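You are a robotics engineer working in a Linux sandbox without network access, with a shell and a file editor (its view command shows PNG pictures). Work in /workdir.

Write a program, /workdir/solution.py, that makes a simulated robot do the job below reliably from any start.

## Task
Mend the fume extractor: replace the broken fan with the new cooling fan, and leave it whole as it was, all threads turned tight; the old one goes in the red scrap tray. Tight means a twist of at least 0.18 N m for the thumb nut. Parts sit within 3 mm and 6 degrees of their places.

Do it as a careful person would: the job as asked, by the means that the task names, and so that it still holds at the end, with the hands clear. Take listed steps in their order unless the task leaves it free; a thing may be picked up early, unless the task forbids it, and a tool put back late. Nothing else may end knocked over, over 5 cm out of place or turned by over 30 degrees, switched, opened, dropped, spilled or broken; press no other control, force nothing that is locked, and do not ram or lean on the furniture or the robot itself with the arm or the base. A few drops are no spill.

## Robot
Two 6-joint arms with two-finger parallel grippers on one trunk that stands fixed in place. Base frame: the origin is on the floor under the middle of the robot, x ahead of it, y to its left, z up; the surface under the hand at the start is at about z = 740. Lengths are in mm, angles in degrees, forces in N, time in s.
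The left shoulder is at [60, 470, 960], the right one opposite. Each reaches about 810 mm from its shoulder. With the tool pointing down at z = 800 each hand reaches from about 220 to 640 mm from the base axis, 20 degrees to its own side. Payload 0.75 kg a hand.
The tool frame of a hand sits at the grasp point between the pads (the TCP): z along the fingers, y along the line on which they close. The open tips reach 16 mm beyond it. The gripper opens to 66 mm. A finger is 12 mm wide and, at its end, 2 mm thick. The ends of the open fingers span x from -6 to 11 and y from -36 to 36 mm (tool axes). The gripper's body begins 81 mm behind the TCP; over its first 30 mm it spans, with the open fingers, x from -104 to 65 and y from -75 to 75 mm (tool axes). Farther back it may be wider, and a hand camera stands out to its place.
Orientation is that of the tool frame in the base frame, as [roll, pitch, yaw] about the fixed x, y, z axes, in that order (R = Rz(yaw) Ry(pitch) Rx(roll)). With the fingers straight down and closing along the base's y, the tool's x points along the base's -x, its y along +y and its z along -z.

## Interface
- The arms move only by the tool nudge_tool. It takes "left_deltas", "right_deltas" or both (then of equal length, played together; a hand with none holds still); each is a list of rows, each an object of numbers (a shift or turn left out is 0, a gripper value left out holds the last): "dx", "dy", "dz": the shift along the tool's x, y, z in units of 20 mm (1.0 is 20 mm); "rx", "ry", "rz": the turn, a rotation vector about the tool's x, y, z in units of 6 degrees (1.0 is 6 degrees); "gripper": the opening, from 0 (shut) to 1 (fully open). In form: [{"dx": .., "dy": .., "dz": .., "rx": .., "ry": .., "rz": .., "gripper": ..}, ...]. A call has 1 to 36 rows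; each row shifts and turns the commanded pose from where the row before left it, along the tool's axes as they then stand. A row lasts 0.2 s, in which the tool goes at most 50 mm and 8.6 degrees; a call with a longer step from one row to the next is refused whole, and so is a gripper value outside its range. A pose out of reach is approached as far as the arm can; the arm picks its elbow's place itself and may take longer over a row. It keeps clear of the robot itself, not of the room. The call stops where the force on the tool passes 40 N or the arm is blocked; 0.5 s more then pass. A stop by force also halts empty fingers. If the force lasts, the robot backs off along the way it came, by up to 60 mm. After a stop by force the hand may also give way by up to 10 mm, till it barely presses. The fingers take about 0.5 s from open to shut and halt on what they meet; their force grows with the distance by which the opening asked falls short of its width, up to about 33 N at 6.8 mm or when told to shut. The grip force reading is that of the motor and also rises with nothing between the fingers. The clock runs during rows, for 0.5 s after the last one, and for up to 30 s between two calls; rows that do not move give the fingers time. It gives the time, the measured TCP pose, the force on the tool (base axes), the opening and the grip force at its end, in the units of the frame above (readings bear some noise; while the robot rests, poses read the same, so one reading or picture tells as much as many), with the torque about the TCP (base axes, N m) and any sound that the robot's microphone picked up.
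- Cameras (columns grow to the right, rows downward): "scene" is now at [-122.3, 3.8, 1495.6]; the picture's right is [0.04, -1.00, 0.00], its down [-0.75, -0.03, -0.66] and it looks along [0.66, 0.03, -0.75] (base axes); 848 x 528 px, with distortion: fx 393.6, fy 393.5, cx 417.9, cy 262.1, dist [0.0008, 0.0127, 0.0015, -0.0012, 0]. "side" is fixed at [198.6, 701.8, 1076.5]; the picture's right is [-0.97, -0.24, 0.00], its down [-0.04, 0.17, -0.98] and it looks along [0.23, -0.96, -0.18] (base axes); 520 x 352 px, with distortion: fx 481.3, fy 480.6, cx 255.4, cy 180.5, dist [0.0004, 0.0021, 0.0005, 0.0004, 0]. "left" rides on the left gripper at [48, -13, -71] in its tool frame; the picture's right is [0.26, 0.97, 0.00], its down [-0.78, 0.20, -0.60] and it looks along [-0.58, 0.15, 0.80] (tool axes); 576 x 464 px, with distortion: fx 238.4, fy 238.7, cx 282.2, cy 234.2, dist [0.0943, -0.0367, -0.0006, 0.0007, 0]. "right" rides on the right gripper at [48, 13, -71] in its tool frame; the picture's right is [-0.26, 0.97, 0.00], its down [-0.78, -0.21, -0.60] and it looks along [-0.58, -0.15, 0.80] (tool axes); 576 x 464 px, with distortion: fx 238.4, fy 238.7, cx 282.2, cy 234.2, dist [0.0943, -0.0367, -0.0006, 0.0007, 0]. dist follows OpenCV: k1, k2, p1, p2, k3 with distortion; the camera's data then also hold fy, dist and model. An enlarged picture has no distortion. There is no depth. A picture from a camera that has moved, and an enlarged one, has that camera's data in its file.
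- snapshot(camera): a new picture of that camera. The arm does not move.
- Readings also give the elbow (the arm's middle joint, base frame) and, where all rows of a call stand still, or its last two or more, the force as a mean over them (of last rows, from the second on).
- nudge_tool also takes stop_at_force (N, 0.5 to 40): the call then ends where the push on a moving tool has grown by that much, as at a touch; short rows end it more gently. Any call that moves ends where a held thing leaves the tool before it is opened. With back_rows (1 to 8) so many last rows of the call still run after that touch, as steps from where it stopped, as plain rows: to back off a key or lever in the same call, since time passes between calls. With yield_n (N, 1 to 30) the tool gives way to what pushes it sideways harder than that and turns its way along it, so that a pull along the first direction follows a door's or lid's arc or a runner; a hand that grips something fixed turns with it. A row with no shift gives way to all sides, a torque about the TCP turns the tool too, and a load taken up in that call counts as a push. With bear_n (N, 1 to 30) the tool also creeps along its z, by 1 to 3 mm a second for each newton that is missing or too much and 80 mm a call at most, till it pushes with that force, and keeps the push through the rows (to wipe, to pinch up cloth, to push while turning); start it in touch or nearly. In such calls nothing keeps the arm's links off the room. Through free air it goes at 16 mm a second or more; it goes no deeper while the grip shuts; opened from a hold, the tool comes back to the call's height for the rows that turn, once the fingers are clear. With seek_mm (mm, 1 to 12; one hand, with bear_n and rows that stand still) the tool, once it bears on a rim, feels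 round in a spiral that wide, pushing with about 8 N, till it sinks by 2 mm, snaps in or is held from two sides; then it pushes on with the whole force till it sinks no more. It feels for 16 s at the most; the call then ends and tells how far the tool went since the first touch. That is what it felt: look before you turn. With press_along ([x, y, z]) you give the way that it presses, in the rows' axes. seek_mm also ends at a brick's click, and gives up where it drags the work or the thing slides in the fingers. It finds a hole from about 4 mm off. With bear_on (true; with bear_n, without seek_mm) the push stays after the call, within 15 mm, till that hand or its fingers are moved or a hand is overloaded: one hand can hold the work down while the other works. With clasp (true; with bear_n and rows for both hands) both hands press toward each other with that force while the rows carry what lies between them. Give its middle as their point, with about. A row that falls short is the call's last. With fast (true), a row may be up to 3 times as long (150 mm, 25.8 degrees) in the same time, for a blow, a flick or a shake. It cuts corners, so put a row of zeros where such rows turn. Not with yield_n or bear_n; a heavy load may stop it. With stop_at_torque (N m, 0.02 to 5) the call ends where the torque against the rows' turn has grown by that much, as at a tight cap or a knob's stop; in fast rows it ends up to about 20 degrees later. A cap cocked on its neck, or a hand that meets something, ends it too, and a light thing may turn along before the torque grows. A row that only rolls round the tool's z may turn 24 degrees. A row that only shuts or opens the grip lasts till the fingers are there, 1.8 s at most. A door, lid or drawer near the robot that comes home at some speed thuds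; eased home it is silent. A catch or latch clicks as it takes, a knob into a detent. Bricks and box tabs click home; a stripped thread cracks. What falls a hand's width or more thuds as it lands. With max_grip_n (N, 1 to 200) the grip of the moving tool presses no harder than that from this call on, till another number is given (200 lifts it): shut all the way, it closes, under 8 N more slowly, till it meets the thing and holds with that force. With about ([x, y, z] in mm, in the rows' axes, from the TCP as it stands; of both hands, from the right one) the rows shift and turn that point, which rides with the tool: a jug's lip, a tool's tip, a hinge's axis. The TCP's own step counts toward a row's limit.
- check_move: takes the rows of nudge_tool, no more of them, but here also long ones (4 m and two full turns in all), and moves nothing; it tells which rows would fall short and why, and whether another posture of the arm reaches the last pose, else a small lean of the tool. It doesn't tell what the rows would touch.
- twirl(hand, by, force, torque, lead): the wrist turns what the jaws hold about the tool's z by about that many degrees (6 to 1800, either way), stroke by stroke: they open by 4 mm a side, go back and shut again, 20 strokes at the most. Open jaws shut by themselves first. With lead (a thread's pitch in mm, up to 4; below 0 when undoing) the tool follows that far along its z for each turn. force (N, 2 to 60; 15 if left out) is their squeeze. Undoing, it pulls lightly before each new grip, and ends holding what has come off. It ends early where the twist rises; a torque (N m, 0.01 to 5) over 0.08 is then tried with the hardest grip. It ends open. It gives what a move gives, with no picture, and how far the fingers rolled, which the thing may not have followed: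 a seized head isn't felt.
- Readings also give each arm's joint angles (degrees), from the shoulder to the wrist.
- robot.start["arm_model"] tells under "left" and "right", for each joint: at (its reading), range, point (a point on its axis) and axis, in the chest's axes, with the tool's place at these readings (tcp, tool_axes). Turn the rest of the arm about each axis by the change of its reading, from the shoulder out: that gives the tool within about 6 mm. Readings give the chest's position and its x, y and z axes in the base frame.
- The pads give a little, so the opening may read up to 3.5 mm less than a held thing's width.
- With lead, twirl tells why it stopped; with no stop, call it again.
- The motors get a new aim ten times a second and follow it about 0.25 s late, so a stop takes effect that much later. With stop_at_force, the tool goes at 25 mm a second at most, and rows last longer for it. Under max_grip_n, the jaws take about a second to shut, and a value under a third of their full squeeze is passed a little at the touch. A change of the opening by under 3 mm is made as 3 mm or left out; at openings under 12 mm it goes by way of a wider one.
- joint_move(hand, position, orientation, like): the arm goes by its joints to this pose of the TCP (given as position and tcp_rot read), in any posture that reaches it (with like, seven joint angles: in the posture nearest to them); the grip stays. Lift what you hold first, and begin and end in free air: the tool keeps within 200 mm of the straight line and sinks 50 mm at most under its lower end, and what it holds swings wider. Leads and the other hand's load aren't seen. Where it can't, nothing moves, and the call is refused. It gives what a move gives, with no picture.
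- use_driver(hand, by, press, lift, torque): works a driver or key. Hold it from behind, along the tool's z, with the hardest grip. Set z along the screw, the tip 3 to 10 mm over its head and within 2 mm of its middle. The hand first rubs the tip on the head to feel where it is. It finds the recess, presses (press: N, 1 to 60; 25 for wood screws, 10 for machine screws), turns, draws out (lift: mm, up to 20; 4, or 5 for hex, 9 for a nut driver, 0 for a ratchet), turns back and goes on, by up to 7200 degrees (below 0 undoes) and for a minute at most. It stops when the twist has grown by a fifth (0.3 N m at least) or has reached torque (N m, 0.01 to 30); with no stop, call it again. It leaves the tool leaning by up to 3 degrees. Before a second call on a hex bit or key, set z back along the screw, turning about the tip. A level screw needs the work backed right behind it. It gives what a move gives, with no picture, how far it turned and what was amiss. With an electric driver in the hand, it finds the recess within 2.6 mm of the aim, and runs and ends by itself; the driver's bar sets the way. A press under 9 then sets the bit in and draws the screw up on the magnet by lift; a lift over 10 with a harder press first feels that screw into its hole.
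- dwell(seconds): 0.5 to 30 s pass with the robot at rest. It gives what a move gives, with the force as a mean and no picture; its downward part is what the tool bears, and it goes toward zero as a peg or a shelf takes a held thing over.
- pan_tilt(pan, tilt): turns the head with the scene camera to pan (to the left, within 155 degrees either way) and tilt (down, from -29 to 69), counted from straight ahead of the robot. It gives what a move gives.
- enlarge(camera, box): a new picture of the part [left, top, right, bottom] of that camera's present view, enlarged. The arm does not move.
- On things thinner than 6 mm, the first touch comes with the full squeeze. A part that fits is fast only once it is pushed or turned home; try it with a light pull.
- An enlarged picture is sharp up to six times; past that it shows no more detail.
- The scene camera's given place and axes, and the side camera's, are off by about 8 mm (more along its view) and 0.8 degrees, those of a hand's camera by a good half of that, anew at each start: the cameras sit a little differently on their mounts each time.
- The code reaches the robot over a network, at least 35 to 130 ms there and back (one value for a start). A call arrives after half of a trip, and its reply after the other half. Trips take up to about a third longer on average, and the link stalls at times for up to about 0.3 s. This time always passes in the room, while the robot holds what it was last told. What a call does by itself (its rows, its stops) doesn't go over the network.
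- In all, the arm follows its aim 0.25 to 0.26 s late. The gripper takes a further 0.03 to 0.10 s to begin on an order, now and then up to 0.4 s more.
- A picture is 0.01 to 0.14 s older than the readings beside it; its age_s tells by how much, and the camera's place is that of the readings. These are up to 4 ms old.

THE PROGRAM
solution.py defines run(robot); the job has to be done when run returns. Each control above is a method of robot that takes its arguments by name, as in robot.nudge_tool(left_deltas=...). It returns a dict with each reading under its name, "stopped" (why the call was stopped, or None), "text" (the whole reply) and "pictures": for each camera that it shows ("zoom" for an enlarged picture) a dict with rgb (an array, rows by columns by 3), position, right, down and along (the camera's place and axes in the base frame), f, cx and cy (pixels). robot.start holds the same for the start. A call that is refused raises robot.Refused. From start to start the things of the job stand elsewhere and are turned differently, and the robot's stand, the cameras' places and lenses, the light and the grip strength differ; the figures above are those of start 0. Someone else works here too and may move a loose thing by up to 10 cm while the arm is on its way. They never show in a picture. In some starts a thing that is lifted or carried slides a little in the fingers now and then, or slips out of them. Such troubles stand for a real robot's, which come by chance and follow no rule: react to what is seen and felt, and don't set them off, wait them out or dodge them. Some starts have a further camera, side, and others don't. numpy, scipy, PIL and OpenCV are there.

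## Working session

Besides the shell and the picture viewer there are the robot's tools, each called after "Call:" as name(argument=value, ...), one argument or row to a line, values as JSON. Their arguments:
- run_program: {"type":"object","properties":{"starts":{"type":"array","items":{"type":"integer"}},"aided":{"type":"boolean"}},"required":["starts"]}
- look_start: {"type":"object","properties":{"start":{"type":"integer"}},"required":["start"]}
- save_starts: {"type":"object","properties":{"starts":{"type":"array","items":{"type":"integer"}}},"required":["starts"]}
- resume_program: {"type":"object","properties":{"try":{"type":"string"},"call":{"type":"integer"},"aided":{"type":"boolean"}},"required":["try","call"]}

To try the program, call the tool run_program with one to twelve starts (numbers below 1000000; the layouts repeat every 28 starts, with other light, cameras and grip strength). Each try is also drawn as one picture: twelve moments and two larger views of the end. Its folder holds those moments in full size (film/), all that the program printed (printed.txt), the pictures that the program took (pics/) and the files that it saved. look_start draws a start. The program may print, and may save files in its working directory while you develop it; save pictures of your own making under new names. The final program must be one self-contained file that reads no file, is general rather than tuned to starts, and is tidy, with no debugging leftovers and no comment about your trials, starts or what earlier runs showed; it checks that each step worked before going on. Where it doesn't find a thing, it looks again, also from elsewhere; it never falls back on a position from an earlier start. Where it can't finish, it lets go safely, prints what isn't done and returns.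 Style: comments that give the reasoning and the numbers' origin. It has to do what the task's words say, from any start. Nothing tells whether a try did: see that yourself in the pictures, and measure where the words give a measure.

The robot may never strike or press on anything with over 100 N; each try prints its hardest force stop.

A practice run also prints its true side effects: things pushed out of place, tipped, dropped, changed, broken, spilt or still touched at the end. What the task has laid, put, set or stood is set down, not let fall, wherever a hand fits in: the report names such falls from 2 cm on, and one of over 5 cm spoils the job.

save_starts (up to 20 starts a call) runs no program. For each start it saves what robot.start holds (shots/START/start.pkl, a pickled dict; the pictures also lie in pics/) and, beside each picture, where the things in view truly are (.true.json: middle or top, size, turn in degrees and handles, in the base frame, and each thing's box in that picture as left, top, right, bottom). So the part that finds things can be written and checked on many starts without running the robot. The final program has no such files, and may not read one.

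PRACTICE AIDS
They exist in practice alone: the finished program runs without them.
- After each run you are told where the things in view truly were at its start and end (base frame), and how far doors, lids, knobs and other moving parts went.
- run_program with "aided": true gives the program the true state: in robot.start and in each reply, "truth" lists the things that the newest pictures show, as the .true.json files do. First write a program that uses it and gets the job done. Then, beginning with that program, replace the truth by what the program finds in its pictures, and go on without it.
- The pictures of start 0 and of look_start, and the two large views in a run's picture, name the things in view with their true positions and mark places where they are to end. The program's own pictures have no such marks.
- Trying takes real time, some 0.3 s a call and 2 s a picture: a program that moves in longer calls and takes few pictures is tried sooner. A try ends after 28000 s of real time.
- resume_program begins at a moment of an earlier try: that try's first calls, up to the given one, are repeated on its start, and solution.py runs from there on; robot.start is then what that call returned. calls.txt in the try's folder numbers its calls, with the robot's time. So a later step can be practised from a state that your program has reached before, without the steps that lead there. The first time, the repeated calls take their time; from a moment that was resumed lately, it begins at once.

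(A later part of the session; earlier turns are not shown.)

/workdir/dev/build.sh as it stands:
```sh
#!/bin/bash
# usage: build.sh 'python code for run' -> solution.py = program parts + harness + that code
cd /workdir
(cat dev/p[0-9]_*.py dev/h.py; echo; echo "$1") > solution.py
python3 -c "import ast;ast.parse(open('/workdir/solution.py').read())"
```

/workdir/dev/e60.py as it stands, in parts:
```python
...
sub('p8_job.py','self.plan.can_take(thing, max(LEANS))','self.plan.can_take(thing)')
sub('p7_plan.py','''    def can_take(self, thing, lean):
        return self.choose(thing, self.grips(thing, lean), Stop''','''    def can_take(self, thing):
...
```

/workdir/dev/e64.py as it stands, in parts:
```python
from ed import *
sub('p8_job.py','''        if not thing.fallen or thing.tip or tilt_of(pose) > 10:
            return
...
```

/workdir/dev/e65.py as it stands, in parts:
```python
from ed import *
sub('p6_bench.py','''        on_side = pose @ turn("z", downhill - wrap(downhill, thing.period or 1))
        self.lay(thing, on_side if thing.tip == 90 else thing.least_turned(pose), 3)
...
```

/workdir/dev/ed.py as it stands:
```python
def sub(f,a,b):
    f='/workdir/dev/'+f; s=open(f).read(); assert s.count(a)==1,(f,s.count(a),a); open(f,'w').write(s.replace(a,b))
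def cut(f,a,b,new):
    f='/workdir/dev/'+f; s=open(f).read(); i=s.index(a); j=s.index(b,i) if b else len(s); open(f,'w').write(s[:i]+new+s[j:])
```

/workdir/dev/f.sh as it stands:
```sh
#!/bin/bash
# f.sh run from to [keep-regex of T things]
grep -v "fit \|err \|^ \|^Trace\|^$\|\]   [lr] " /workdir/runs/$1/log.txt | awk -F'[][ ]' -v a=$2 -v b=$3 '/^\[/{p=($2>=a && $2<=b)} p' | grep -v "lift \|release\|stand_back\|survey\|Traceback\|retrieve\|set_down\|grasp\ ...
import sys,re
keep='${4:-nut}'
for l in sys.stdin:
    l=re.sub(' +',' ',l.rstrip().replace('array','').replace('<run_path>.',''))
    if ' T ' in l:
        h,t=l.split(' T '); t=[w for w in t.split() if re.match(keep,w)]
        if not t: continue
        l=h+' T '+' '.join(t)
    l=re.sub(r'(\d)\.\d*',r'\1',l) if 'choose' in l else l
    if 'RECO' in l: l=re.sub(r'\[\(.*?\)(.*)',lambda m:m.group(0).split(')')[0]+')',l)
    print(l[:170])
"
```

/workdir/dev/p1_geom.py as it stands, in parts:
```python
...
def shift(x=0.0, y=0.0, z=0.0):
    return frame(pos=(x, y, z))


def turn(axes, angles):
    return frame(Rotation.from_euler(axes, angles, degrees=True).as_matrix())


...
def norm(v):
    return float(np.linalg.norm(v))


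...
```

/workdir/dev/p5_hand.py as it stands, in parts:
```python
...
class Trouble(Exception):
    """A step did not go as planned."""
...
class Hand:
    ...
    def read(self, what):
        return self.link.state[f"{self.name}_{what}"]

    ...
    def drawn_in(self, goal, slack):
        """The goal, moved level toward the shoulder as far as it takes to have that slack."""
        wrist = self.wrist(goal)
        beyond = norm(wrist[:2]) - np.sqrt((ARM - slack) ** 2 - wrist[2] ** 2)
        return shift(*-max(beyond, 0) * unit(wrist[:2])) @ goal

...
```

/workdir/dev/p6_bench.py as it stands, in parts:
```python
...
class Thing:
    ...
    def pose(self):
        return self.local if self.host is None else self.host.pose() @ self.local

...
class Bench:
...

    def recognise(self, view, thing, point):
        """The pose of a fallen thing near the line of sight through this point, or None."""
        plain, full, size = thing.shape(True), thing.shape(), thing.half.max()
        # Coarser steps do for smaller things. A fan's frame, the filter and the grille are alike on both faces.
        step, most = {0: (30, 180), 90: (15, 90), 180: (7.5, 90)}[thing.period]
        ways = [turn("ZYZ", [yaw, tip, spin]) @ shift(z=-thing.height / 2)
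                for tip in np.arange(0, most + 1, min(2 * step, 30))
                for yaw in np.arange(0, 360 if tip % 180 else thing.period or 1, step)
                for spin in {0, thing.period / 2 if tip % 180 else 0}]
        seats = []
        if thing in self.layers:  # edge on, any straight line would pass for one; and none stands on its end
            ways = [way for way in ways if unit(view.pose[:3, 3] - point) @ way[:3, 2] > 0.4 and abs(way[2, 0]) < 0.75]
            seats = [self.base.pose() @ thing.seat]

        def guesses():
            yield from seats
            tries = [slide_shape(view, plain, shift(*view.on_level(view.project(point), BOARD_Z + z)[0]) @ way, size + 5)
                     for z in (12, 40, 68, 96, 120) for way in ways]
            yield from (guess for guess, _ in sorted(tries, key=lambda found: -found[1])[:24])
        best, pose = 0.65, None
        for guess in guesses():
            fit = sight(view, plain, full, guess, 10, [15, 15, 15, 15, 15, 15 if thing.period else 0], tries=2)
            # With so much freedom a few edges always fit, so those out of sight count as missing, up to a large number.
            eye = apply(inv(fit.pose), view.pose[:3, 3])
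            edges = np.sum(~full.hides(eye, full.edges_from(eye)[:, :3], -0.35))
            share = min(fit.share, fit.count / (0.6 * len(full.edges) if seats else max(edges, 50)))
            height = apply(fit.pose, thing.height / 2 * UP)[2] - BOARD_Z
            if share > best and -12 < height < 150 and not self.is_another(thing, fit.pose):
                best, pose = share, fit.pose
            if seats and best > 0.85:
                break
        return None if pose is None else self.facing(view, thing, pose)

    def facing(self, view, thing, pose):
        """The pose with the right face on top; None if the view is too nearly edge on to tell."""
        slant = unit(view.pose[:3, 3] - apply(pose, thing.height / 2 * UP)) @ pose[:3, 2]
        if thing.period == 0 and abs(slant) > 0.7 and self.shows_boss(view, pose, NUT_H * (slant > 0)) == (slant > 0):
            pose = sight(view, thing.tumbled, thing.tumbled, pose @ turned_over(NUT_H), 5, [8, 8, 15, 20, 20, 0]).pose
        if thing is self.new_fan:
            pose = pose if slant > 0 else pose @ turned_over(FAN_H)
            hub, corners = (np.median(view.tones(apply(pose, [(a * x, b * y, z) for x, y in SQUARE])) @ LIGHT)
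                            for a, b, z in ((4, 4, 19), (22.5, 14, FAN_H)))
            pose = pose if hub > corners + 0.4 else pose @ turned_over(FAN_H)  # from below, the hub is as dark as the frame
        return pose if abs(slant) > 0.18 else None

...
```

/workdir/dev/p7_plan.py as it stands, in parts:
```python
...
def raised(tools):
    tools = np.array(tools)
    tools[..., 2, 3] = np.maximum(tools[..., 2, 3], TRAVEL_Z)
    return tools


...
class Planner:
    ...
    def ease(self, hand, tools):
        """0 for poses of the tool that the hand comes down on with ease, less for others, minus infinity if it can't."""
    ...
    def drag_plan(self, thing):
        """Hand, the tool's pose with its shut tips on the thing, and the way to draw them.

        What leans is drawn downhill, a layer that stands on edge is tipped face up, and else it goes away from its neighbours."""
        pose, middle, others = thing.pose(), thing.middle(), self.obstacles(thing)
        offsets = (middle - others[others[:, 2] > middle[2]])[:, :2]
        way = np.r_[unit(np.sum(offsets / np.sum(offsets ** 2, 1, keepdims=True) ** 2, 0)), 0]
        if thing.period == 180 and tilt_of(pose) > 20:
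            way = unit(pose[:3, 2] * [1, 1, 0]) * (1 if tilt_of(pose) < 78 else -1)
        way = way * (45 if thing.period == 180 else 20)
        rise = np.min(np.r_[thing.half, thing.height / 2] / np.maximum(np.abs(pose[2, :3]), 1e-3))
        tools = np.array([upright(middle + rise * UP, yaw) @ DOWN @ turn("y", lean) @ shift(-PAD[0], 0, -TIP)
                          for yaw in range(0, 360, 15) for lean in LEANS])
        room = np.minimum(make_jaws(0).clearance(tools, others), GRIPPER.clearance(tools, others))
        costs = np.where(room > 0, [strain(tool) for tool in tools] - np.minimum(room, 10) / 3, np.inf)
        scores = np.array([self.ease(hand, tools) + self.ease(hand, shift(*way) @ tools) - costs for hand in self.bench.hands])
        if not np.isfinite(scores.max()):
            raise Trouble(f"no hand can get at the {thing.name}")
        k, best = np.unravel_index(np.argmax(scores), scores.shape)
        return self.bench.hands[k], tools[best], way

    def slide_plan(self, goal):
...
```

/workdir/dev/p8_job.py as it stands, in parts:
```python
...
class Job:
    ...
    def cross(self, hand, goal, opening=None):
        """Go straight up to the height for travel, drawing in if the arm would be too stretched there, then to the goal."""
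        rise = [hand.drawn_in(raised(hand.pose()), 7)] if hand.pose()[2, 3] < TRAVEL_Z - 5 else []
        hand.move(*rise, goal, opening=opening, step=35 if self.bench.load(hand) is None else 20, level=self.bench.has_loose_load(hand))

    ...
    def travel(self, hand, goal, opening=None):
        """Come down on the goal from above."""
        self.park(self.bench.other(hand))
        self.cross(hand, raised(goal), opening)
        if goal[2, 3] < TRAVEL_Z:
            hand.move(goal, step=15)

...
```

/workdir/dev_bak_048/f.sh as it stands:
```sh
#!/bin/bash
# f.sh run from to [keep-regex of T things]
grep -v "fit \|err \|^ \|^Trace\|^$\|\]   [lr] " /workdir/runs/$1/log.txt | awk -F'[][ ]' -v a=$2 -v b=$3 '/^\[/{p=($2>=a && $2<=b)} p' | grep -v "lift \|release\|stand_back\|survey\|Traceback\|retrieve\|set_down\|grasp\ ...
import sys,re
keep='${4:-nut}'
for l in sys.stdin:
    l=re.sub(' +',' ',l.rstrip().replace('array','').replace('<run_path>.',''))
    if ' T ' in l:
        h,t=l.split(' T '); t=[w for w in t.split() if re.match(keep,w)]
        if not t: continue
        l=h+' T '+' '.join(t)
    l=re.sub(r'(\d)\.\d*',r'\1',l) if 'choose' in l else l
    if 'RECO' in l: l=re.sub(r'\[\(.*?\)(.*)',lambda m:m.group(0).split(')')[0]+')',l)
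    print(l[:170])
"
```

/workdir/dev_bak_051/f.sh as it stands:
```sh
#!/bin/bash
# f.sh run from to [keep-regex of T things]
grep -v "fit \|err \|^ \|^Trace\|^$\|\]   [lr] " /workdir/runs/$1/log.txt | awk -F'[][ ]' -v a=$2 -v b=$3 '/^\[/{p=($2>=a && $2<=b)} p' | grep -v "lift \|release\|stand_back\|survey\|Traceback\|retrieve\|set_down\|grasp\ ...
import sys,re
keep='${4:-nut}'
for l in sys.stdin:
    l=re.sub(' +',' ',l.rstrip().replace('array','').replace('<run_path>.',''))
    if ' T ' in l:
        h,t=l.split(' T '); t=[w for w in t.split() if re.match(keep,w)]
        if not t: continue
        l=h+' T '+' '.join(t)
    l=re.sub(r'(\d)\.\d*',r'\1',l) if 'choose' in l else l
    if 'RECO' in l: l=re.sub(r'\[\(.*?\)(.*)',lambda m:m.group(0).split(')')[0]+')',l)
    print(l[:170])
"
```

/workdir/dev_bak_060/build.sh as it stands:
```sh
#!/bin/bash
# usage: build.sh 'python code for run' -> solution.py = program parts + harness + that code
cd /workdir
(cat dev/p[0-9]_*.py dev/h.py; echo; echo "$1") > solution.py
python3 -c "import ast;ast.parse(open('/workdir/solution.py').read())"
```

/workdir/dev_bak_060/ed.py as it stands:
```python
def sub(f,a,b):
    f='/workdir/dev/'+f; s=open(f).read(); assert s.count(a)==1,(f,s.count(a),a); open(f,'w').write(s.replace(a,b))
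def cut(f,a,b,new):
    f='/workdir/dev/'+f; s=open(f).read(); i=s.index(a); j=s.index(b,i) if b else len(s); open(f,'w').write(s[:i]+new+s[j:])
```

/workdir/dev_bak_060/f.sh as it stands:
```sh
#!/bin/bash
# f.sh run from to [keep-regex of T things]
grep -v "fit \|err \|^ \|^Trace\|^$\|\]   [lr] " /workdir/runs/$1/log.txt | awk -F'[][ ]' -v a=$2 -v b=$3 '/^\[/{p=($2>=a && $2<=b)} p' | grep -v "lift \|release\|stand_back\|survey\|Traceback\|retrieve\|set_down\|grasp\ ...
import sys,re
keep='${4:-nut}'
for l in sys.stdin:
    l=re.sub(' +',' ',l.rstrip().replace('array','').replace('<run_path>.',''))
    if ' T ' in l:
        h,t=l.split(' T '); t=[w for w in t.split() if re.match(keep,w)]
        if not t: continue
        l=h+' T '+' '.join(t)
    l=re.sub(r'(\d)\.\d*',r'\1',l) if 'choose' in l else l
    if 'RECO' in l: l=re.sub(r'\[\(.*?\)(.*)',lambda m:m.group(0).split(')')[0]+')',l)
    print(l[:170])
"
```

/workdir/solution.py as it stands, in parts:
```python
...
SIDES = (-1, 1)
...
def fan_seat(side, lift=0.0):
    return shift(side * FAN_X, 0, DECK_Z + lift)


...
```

```bash
cd /workdir/dev; cat ../runs/066_start265/printed.txt | cut -c1-200 | head -40; ./f.sh 066_start265 284 420 'fan' | head -50
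```

```text
{3: 21, 4: 43, 6: 5, 7: 31}
[sab thumb nut 137] ! 138 ['heard: thud']
(139) Try 1 failed, since sabotage.
The thumb nut has slipped out of the hand.
[sab cover 170] (173) Try 1 failed, since sabotage.
[sab broken fan 206] (209) Try 1 failed, since sabotage.
Try 2 failed, since the right hand was stopped: stopped in row 21 (right hand): the held thing left the tool; the commanded pose is now the measured one.
The broken fan has slipped out of the hand.
(270) Try 1 failed, since the new fan is not where it was.
[sab new fan 283] (286) Try 2 failed, since sabotage.
The new fan has slipped out of the hand.
(368) Try 3 failed, since the fallen new fan was not found.
(447) Try 4 failed, since the fallen new fan was not found.
(527) Try 5 failed, since the fallen new fan was not found.
(606) Try 6 failed, since the fallen new fan was not found.
all done 1022
Trouble: sabotage
[292 558] T fan[362,-61,802]/-177/9
[292 558] RECO new fan [341.5 -42. 762. ] False [(83, 0.52, 90, 775)
[293 558] RECO new fan [381.6 -45.6 762. ] False [(76, 0.48, 24, 828)
[294 558] RECO new fan [358.5 -51.4 733.9] False [(87, 0.54, 89, 776)
[298 580] RECO new fan [345.5 -37.9 762. ] False [(58, 0.41, 58, 874)
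[299 580] RECO new fan [381.6 -53.6 762. ] False [(69, 0.43, 2, 790)
[300 580] RECO new fan [358.5 -51.4 733.9] False [(51, 0.36, 58, 761)
[304 606] RECO new fan [377.3 -25.6 762. ] False [(119, 0.85, 0, 788)
[305 606] RECO new fan [389.7 -61.5 762. ] False [(67, 0.73, 65, 833)
[306 606] RECO new fan [358.5 -51.4 733.9] False [(66, 0.78, 67, 781)
[313 632] RECO new fan [ 196.4 -303.6 762. ] False [(57, 0.59, 89, 849)
[314 632] RECO new fan [ 332.8 -342.1 762. ] False [(60, 0.52, 38, 852)
[315 632] RECO new fan [ 197.4 -399.6 762. ] False [(65, 0.82, 84, 810)
[319 650] RECO new fan [ 237.1 -371.2 762. ] False [(50, 0.78, 90, 868)
[320 650] RECO new fan [ 238. -455.2 762. ] False [(66, 0.46, 94, 841)
[321 650] RECO new fan [ 197.4 -399.6 762. ] False [(39, 0.45, 59, 734)
[326 674] RECO new fan [ 348.4 -305.9 762. ] False [(67, 0.87, 65, 813)
[327 674] RECO new fan [ 360. -269.8 762. ] False [(75, 0.47, 6, 767)
[328 674] RECO new fan [ 197.4 -399.6 762. ] False [(56, 0.58, 83, 782)
[334 698] RECO new fan [189.6 312.4 762. ] False [(57, 0.61, 92, 881)
[335 698] RECO new fan [190.2 260.4 762. ] False [(65, 0.67, 87, 867)
[339 713] RECO new fan [245.5 325. 762. ] False [(43, 0.74, 53, 884)
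[340 713] RECO new fan [233.9 288.8 762. ] False [(52, 0.67, 53, 874)
[341 713] RECO new fan [189.4 328.4 762. ] False [(0, 0.0, 91, 857)
[346 735] RECO new fan [279.2 165.3 762. ] False [(75, 0.82, 68, 859)
[347 735] RECO new fan [308.1 85.6 762. ] False [(53, 0.79, 68, 865)
[348 735] RECO new fan [189.4 328.4 762. ] False [(69, 0.87, 95, 842)
[354 761] RECO new fan [217.3 -23.4 762. ] False [(54, 0.73, 89, 844)
[355 761] RECO new fan [300.7 29.6 762. ] False [(76, 0.82, 89, 743)
[356 761] RECO new fan [193. 0.4 762. ] False [(53, 0.58, 89, 778)
[360 783] RECO new fan [233.5 -43.2 762. ] False [(64, 0.4, 96, 846)
[361 783] RECO new fan [309.7 -58.3 762. ] False [(63, 0.68, 66, 817)
[362 783] RECO new fan [193. 0.4 762. ] False [(55, 0.65, 89, 812)
[366 806] RECO new fan [300.7 33.6 762. ] False [(73, 0.74, 58, 866)
[367 806] RECO new fan [302. -82.4 762. ] False [(72, 0.47, 95, 852)
[368 806] RECO new fan [193. 0.4 762. ] False [(69, 0.88, 94, 820)
Trouble: the fallen new fan was not found
[374 830] RECO new fan [369.6 -45.7 762. ] False [(80, 0.5, 91, 817)
[375 830] RECO new fan [333.4 -34.1 762. ] False [(83, 0.52, 91, 817)
[376 830] RECO new fan [358.5 -51.4 733.9] False [(82, 0.51, 91, 816)
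[380 853] RECO new fan [377.6 -53.6 762. ] False [(68, 0.42, 59, 818)
[381 853] RECO new fan [341.5 -38. 762. ] False [(73, 0.46, 28, 785)
[382 853] RECO new fan [358.5 -51.4 733.9] False [(72, 0.45, 1, 793)
[386 878] RECO new fan [385.7 -61.5 762. ] False [(74, 0.46, 87, 831)
[387 878] RECO new fan [377.3 -21.6 762. ] False [(119, 0.84, 0, 787)
[388 878] RECO new fan [358.5 -51.4 733.9] False [(73, 0.78, 68, 749)
[395 903] RECO new fan [ 196.4 -303.6 762. ] False [(61, 0.62, 89, 877)
[396 903] RECO new fan [ 324.8 -342.2 762. ] False [(48, 0.43, 5, 850)
[397 903] RECO new fan [ 197.4 -399.6 762. ] False [(67, 0.85, 84, 813)
```

```bash
cd /workdir/dev; cat rp.py | head -30; python3 rp.py 3 500 066_start265:292 066_start265:298 066_start265:304 066_start268:162 066_start268:174 066_start268:156 2>&1 | tail -3; ./f.sh 066_start268 146 200 'grille|filter|shroud' | head -40
```

```text
# rp.py cols width run:call ... -> montage of saved recognise views
import sys,pickle
from mont import *
ims=[pickle.load(open('/workdir/runs/%s/r%04d.pkl'%(a.split(':')[0],int(a.split(':')[1])),'rb'))['pic']['rgb'] for a in sys.argv[3:]]
mont(ims,int(sys.argv[1]),int(sys.argv[2]),sys.argv[3:])
    ims=[pickle.load(open('/workdir/runs/%s/r%04d.pkl'%(a.split(':')[0],int(a.split(':')[1])),'rb'))['pic']['rgb'] for a in sys.argv[3:]]
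                     ~~~~^^^^^^^^^^^^^^^^^^^^^^^^^^^^^^^^^^^^^^^^^^^^^^^^^^^^^^^^^^^^^^^^^^^^^^^^^^
FileNotFoundError: [Errno 2] No such file or directory: '/workdir/runs/066_start268/r0162.pkl'
[146 307] load [ 1.8 -0.5 20.3] tilt 8
[146 307] T shroud[409,-23,868]/-66/0 filter[409,-23,887]/-66/0 grille[409,-23,898]/-67/0
[146 307] SABOTAGE cover cross
Trouble: sabotage
[155 321] T shroud[439,-64,813]/-76/18 filter[511,-41,777]/-75/90 grille[574,-20,753]/-79/180
[155 321] RECO grille [548.6 -37.9 755. ] [568. -33.5 755.2 -79.3 0.4] [(342, 0.9, 0, 750)
[157 321] RECO filter [429.2 -72. 757.1] False [(71, 0.37, 38, 759)
[159 321] RECO shroud [ 486.9 -167. 764.8] False [(77, 0.42, 16, 791)
[160 321] RECO shroud [437.1 -63.8 764.8] [431. -78.7 814.5 -76.1 17. ] [(146, 0.99, 16, 803)
[163 366] choose grille None
[163 366] choose shroud ('right', 'lean -8', [([427, -77, 803, -76])])
[163 366] choose shroud ('right', 'lean 8', [([427, -77, 803, -76]), ([ 562, -247, 748 , -119 ])])
Trouble: the right hand can't reach [453. -73. 901.]
[167 370] RECO grille [548.6 -37.9 755. ] [572.6 -31.5 751.4 101.9 7.1] [(325, 0.86, 7, 746)
[169 370] RECO filter [429.1 -64. 757.1] False [(71, 0.34, 44, 814)
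[170 370] RECO filter [568. -33.5 755.2] False [(106, 0.51, 30, 753)
[172 370] RECO shroud [433.1 -67.9 764.8] [431.1 -77.1 814.5 -76.2 16.8] [(217, 0.99, 16, 803)
[175 423] choose grille None
[175 423] choose grille None
Trouble: no hand can get at the grille
[179 427] RECO grille [548.6 -37.9 755. ] [568.3 -33.3 754.8 -78.9 1.9] [(319, 0.85, 1, 749)
[181 427] RECO filter [433.1 -63.9 757.1] False [(67, 0.33, 9, 828)
[182 427] RECO filter [572.6 -31.5 751.4] False [(72, 0.37, 3, 738)
[184 427] RECO shroud [433.1 -67.9 764.8] [431.3 -78.5 814.1 103.6 16.9] [(217, 0.99, 16, 802)
[187 478] choose grille None
[187 478] choose shroud ('right', 'lean -8', [([428 , -77, 802, -76])])
[187 478] choose shroud ('right', 'lean 8', [([428 , -77, 802, -76]), ([ 562, -247, 748 , -119 ])])
Trouble: the right hand can't reach [453. -73. 901.]
[191 483] RECO grille [548.6 -37.9 755. ] [572.7 -31.3 751.4 -78. 7.1] [(325, 0.86, 7, 746)
[193 483] RECO filter [437.1 -67.8 757.1] False [(75, 0.4, 51, 864)
[194 483] RECO filter [568.3 -33.3 754.8] False [(105, 0.5, 30, 743)
[196 483] RECO shroud [433.1 -67.9 764.8] [431.6 -77.3 815.3 -76.1 16.8] [(217, 0.99, 16, 803)
[199 536] choose grille None
[199 536] choose grille None
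Trouble: no hand can get at the grille
```

```bash
cd /workdir/dev; python3 rp.py 3 500 066_start265:292 066_start265:298 066_start265:304 066_start268:155 066_start268:157 066_start268:160 2>&1 | tail -3; ./f.sh 066_start268 223 292 'grille|filter|shroud' | head -40
```

```text
[223 650] choose grille None
[223 650] choose grille None
Trouble: no hand can get at the grille
[227 654] RECO grille [548.6 -37.9 755. ] [572.9 -31.5 751.4 -78.1 7.1] [(325, 0.86, 7, 746)
[229 654] RECO filter [437.1 -67.8 757.1] False [(75, 0.4, 51, 865)
[230 654] RECO filter [567.6 -33.4 755.2] False [(66, 0.34, 38, 865)
[232 654] RECO shroud [437.1 -67.8 764.8] [432.4 -78.2 814.1 103.7 16.7] [(218, 0.99, 16, 802)
[235 711] choose grille None
[235 711] choose shroud ('right', 'lean -8', [([429, -77, 802, -76])])
[235 711] choose shroud ('right', 'lean 16', [([429, -77, 802, -76]), ([ 562, -247, 748 , -119 ])])
[245 727] load [ 4.1 -0. 20.8] tilt 16
[245 727] T shroud[439,-64,881]/-76/18
[261 749] T shroud[570,-233,760]/-119/0
[261 749] RECO grille [552.6 -37.8 755. ] [576.6 -32.1 753.6 -78.2 6.9] [(324, 0.86, 6, 748)
[263 749] RECO filter [420.7 -44.1 757.1] False [(75, 0.36, 16, 751)
[264 749] RECO filter [327.5 22.3 757.1] False [(66, 0.31, 9, 827)
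[265 749] RECO filter [572.9 -31.5 751.4] False [(93, 0.46, 32, 777)
[267 749] RECO shroud [ 556.2 -241.8 764.8] [ 564.9 -246.4 765.3 60.7 1.7] [(220, 1.0, 1, 753)
[270 813] choose grille None
[270 813] choose shroud ('right', 'lean 8', [([ 565, -246, 753, -119])])
[270 813] choose grille None
Trouble: no hand can get at the grille
[274 817] RECO grille [552.6 -37.8 755. ] [575.5 -32.8 753.1 101.6 6.8] [(326, 0.86, 6, 748)
[276 817] RECO filter [420.8 -48.1 757.1] False [(72, 0.35, 12, 850)
[277 817] RECO filter [327.6 18.3 757.1] False [(45, 0.21, 5, 807)
[278 817] RECO filter [576.6 -32.1 753.6] False [(96, 0.46, 31, 765)
[281 864] choose grille None
[281 864] choose grille None
Trouble: no hand can get at the grille
[285 868] RECO grille [552.6 -37.8 755. ] [576.7 -31.9 753.2 -78.2 6.5] [(326, 0.86, 6, 748)
[287 868] RECO filter [420.8 -48.1 757.1] False [(76, 0.36, 25, 851)
[288 868] RECO filter [327.6 18.3 757.1] False [(55, 0.26, 6, 819)
[289 868] RECO filter [575.5 -32.8 753.1] False [(118, 0.56, 31, 757)
[292 917] choose grille None
[292 917] choose grille None
Trouble: no hand can get at the grille
Trouble: 10 tries failed
```

View /workdir/pics/a.png

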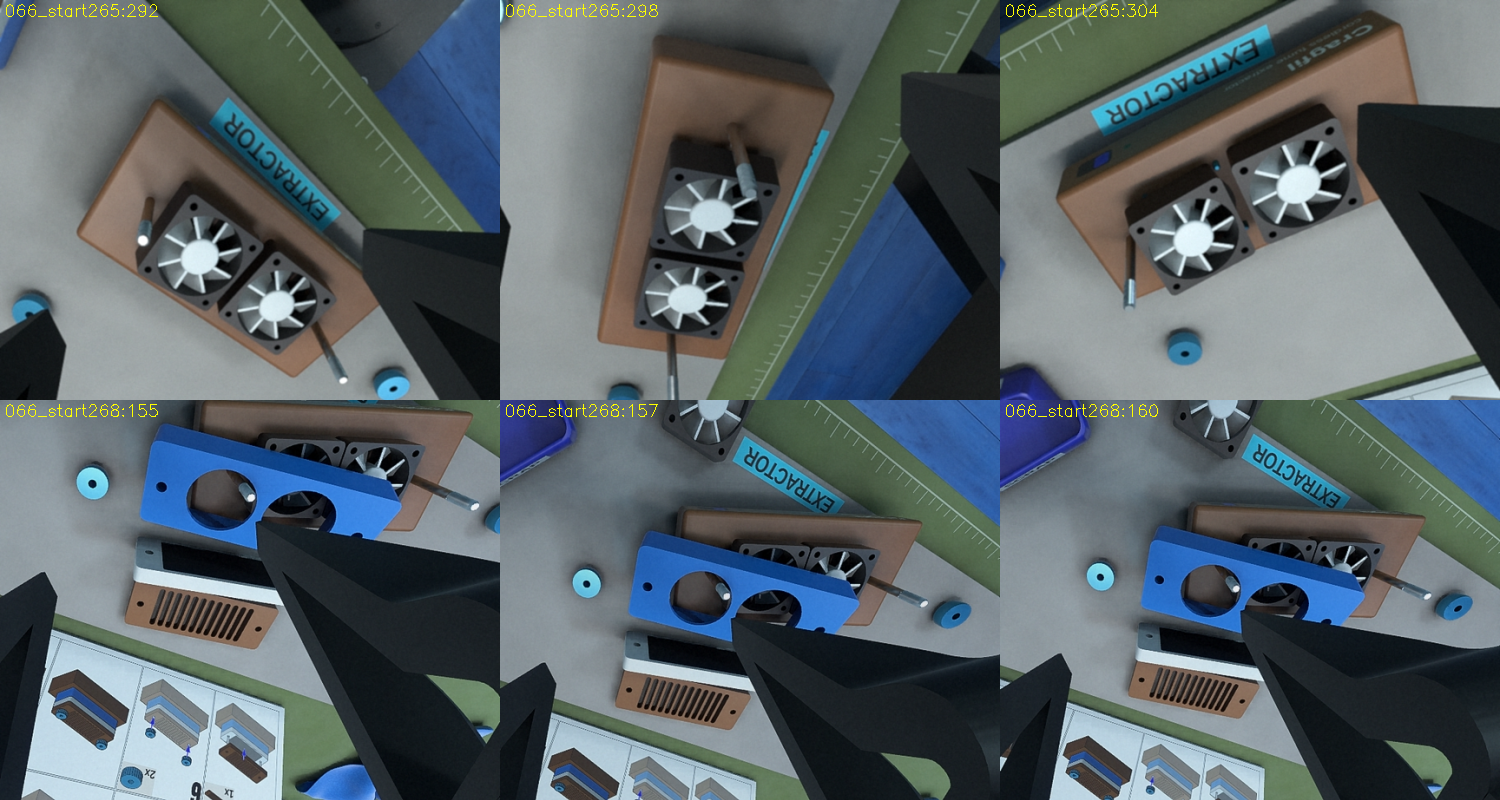

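```bash
cd /workdir/dev; cat > e66.py <<'EOF'
from ed import *
sub('p8_job.py','''        self.cross(hand, raised(goal), opening)
''','''        self.cross(hand, hand.drawn_in(raised(goal), 7), opening)
''')
sub('p6_bench.py','''        seats = []
        if thing in self.layers:  # edge on, any straight line would pass for one; and none stands on its end
''','''        is_layer = thing in self.layers
        seats = [self.base.pose() @ turn("z", 180) @ self.kept_fan.local] if thing.period == 90 else []
        if is_layer:  # edge on, any straight line would pass for one; and none stands on its end
''')
sub('p6_bench.py','''(0.6 * len(full.edges) if seats else max(edges, 50))''','''(0.6 * len(full.edges) if is_layer else max(edges, 50))''')
sub('p7_plan.py','''        scores = np.array([self.ease(hand, tools) + self.ease(hand, shift(*way) @ tools) - costs for hand in self.bench.hands])
        if not np.isfinite(scores.max()):
            raise Trouble(f"no hand can get at the {thing.name}")
        k, best = np.unravel_index(np.argmax(scores), scores.shape)
        return self.bench.hands[k], tools[best], way
''','''        for way in (way, shift(-norm(way))[:3, 3]):
            scores = np.array([self.ease(hand, tools) + self.ease(hand, shift(*way) @ tools) - costs for hand in self.bench.hands])
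            if np.isfinite(scores.max()):
                k, best = np.unravel_index(np.argmax(scores), scores.shape)
                return self.bench.hands[k], tools[best], way
        raise Trouble(f"no hand can get at the {thing.name}")
''')
sub('p7_plan.py','''        What leans is drawn downhill, a layer that stands on edge is tipped face up, and else it goes away from its neighbours."""''',
'''        What leans is drawn downhill, a layer that stands on edge is tipped face up, and else it goes
        away from its neighbours. Where that would take it out of reach, it comes toward the robot."""''')
sub('p7_plan.py','''        for way in (way, shift(-norm(way))[:3, 3]):''','''        for way in (way, np.array([-norm(way), 0, 0])):''')
EOF
python3 e66.py; grep -n "kept_fan" p*.py; ./build.sh 'def run(robot): run_steps(robot)'; python3 - <<'EOF'
import re
s=open('/workdir/dev/p6_bench.py').read()
i=s.index('    def recognise'); print(s[i:s.index('    def facing')])
EOF
```

```text
p6_bench.py:108:        self.kept_fan = Thing("sound fan", WHITE_FAN, BLACKS, 90)
p6_bench.py:110:        self.things = [self.base, self.tray, self.stack, self.new_fan, self.old_fan, self.kept_fan,
p6_bench.py:375:        seats = [self.base.pose() @ turn("z", 180) @ self.kept_fan.local] if thing.period == 90 else []
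p8_job.py:458:        self.bench.kept_fan.put(self.bench.base, fan_seat(-side))
    def recognise(self, view, thing, point):
        """The pose of a fallen thing near the line of sight through this point, or None."""
        plain, full, size = thing.shape(True), thing.shape(), thing.half.max()
        # Coarser steps do for smaller things. A fan's frame, the filter and the grille are alike on both faces.
        step, most = {0: (30, 180), 90: (15, 90), 180: (7.5, 90)}[thing.period]
        ways = [turn("ZYZ", [yaw, tip, spin]) @ shift(z=-thing.height / 2)
                for tip in np.arange(0, most + 1, min(2 * step, 30))
                for yaw in np.arange(0, 360 if tip % 180 else thing.period or 1, step)
                for spin in {0, thing.period / 2 if tip % 180 else 0}]
        is_layer = thing in self.layers
        seats = [self.base.pose() @ turn("z", 180) @ self.kept_fan.local] if thing.period == 90 else []
        if is_layer:  # edge on, any straight line would pass for one; and none stands on its end
            ways = [way for way in ways if unit(view.pose[:3, 3] - point) @ way[:3, 2] > 0.4 and abs(way[2, 0]) < 0.75]
            seats = [self.base.pose() @ thing.seat]

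        def guesses():
            yield from seats
            tries = [slide_shape(view, plain, shift(*view.on_level(view.project(point), BOARD_Z + z)[0]) @ way, size + 5)
                     for z in (12, 40, 68, 96, 120) for way in ways]
            yield from (guess for guess, _ in sorted(tries, key=lambda found: -found[1])[:24])
        best, pose = 0.65, None
        for guess in guesses():
            fit = sight(view, plain, full, guess, 10, [15, 15, 15, 15, 15, 15 if thing.period else 0], tries=2)
            # With so much freedom a few edges always fit, so those out of sight count as missing, up to a large number.
            eye = apply(inv(fit.pose), view.pose[:3, 3])
            edges = np.sum(~full.hides(eye, full.edges_from(eye)[:, :3], -0.35))
            share = min(fit.share, fit.count / (0.6 * len(full.edges) if is_layer else max(edges, 50)))
            height = apply(fit.pose, thing.height / 2 * UP)[2] - BOARD_Z
            if share > best and -12 < height < 150 and not self.is_another(thing, fit.pose):
                best, pose = share, fit.pose
            if seats and best > 0.85:
                break
        return None if pose is None else self.facing(view, thing, pose)
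```

```bash
cd /workdir/dev; cat > e67.py <<'EOF'
from ed import *
sub('p6_bench.py','''        seats = [self.base.pose() @ turn("z", 180) @ self.kept_fan.local] if thing.period == 90 else []
''','''        seats = [self.base.pose() @ fan_seat(side) for side in SIDES if thing.period == 90]
''')
EOF
python3 e67.py; ./build.sh 'def run(robot): run_steps(robot)'; python3 -c "import ast;ast.parse(open('/workdir/solution.py').read())"; df -h /workdir | tail -1; du -sh /workdir/runs
```

```text
/dev/vda        252G   34G   48G  42% /
33G	/workdir/runs
```

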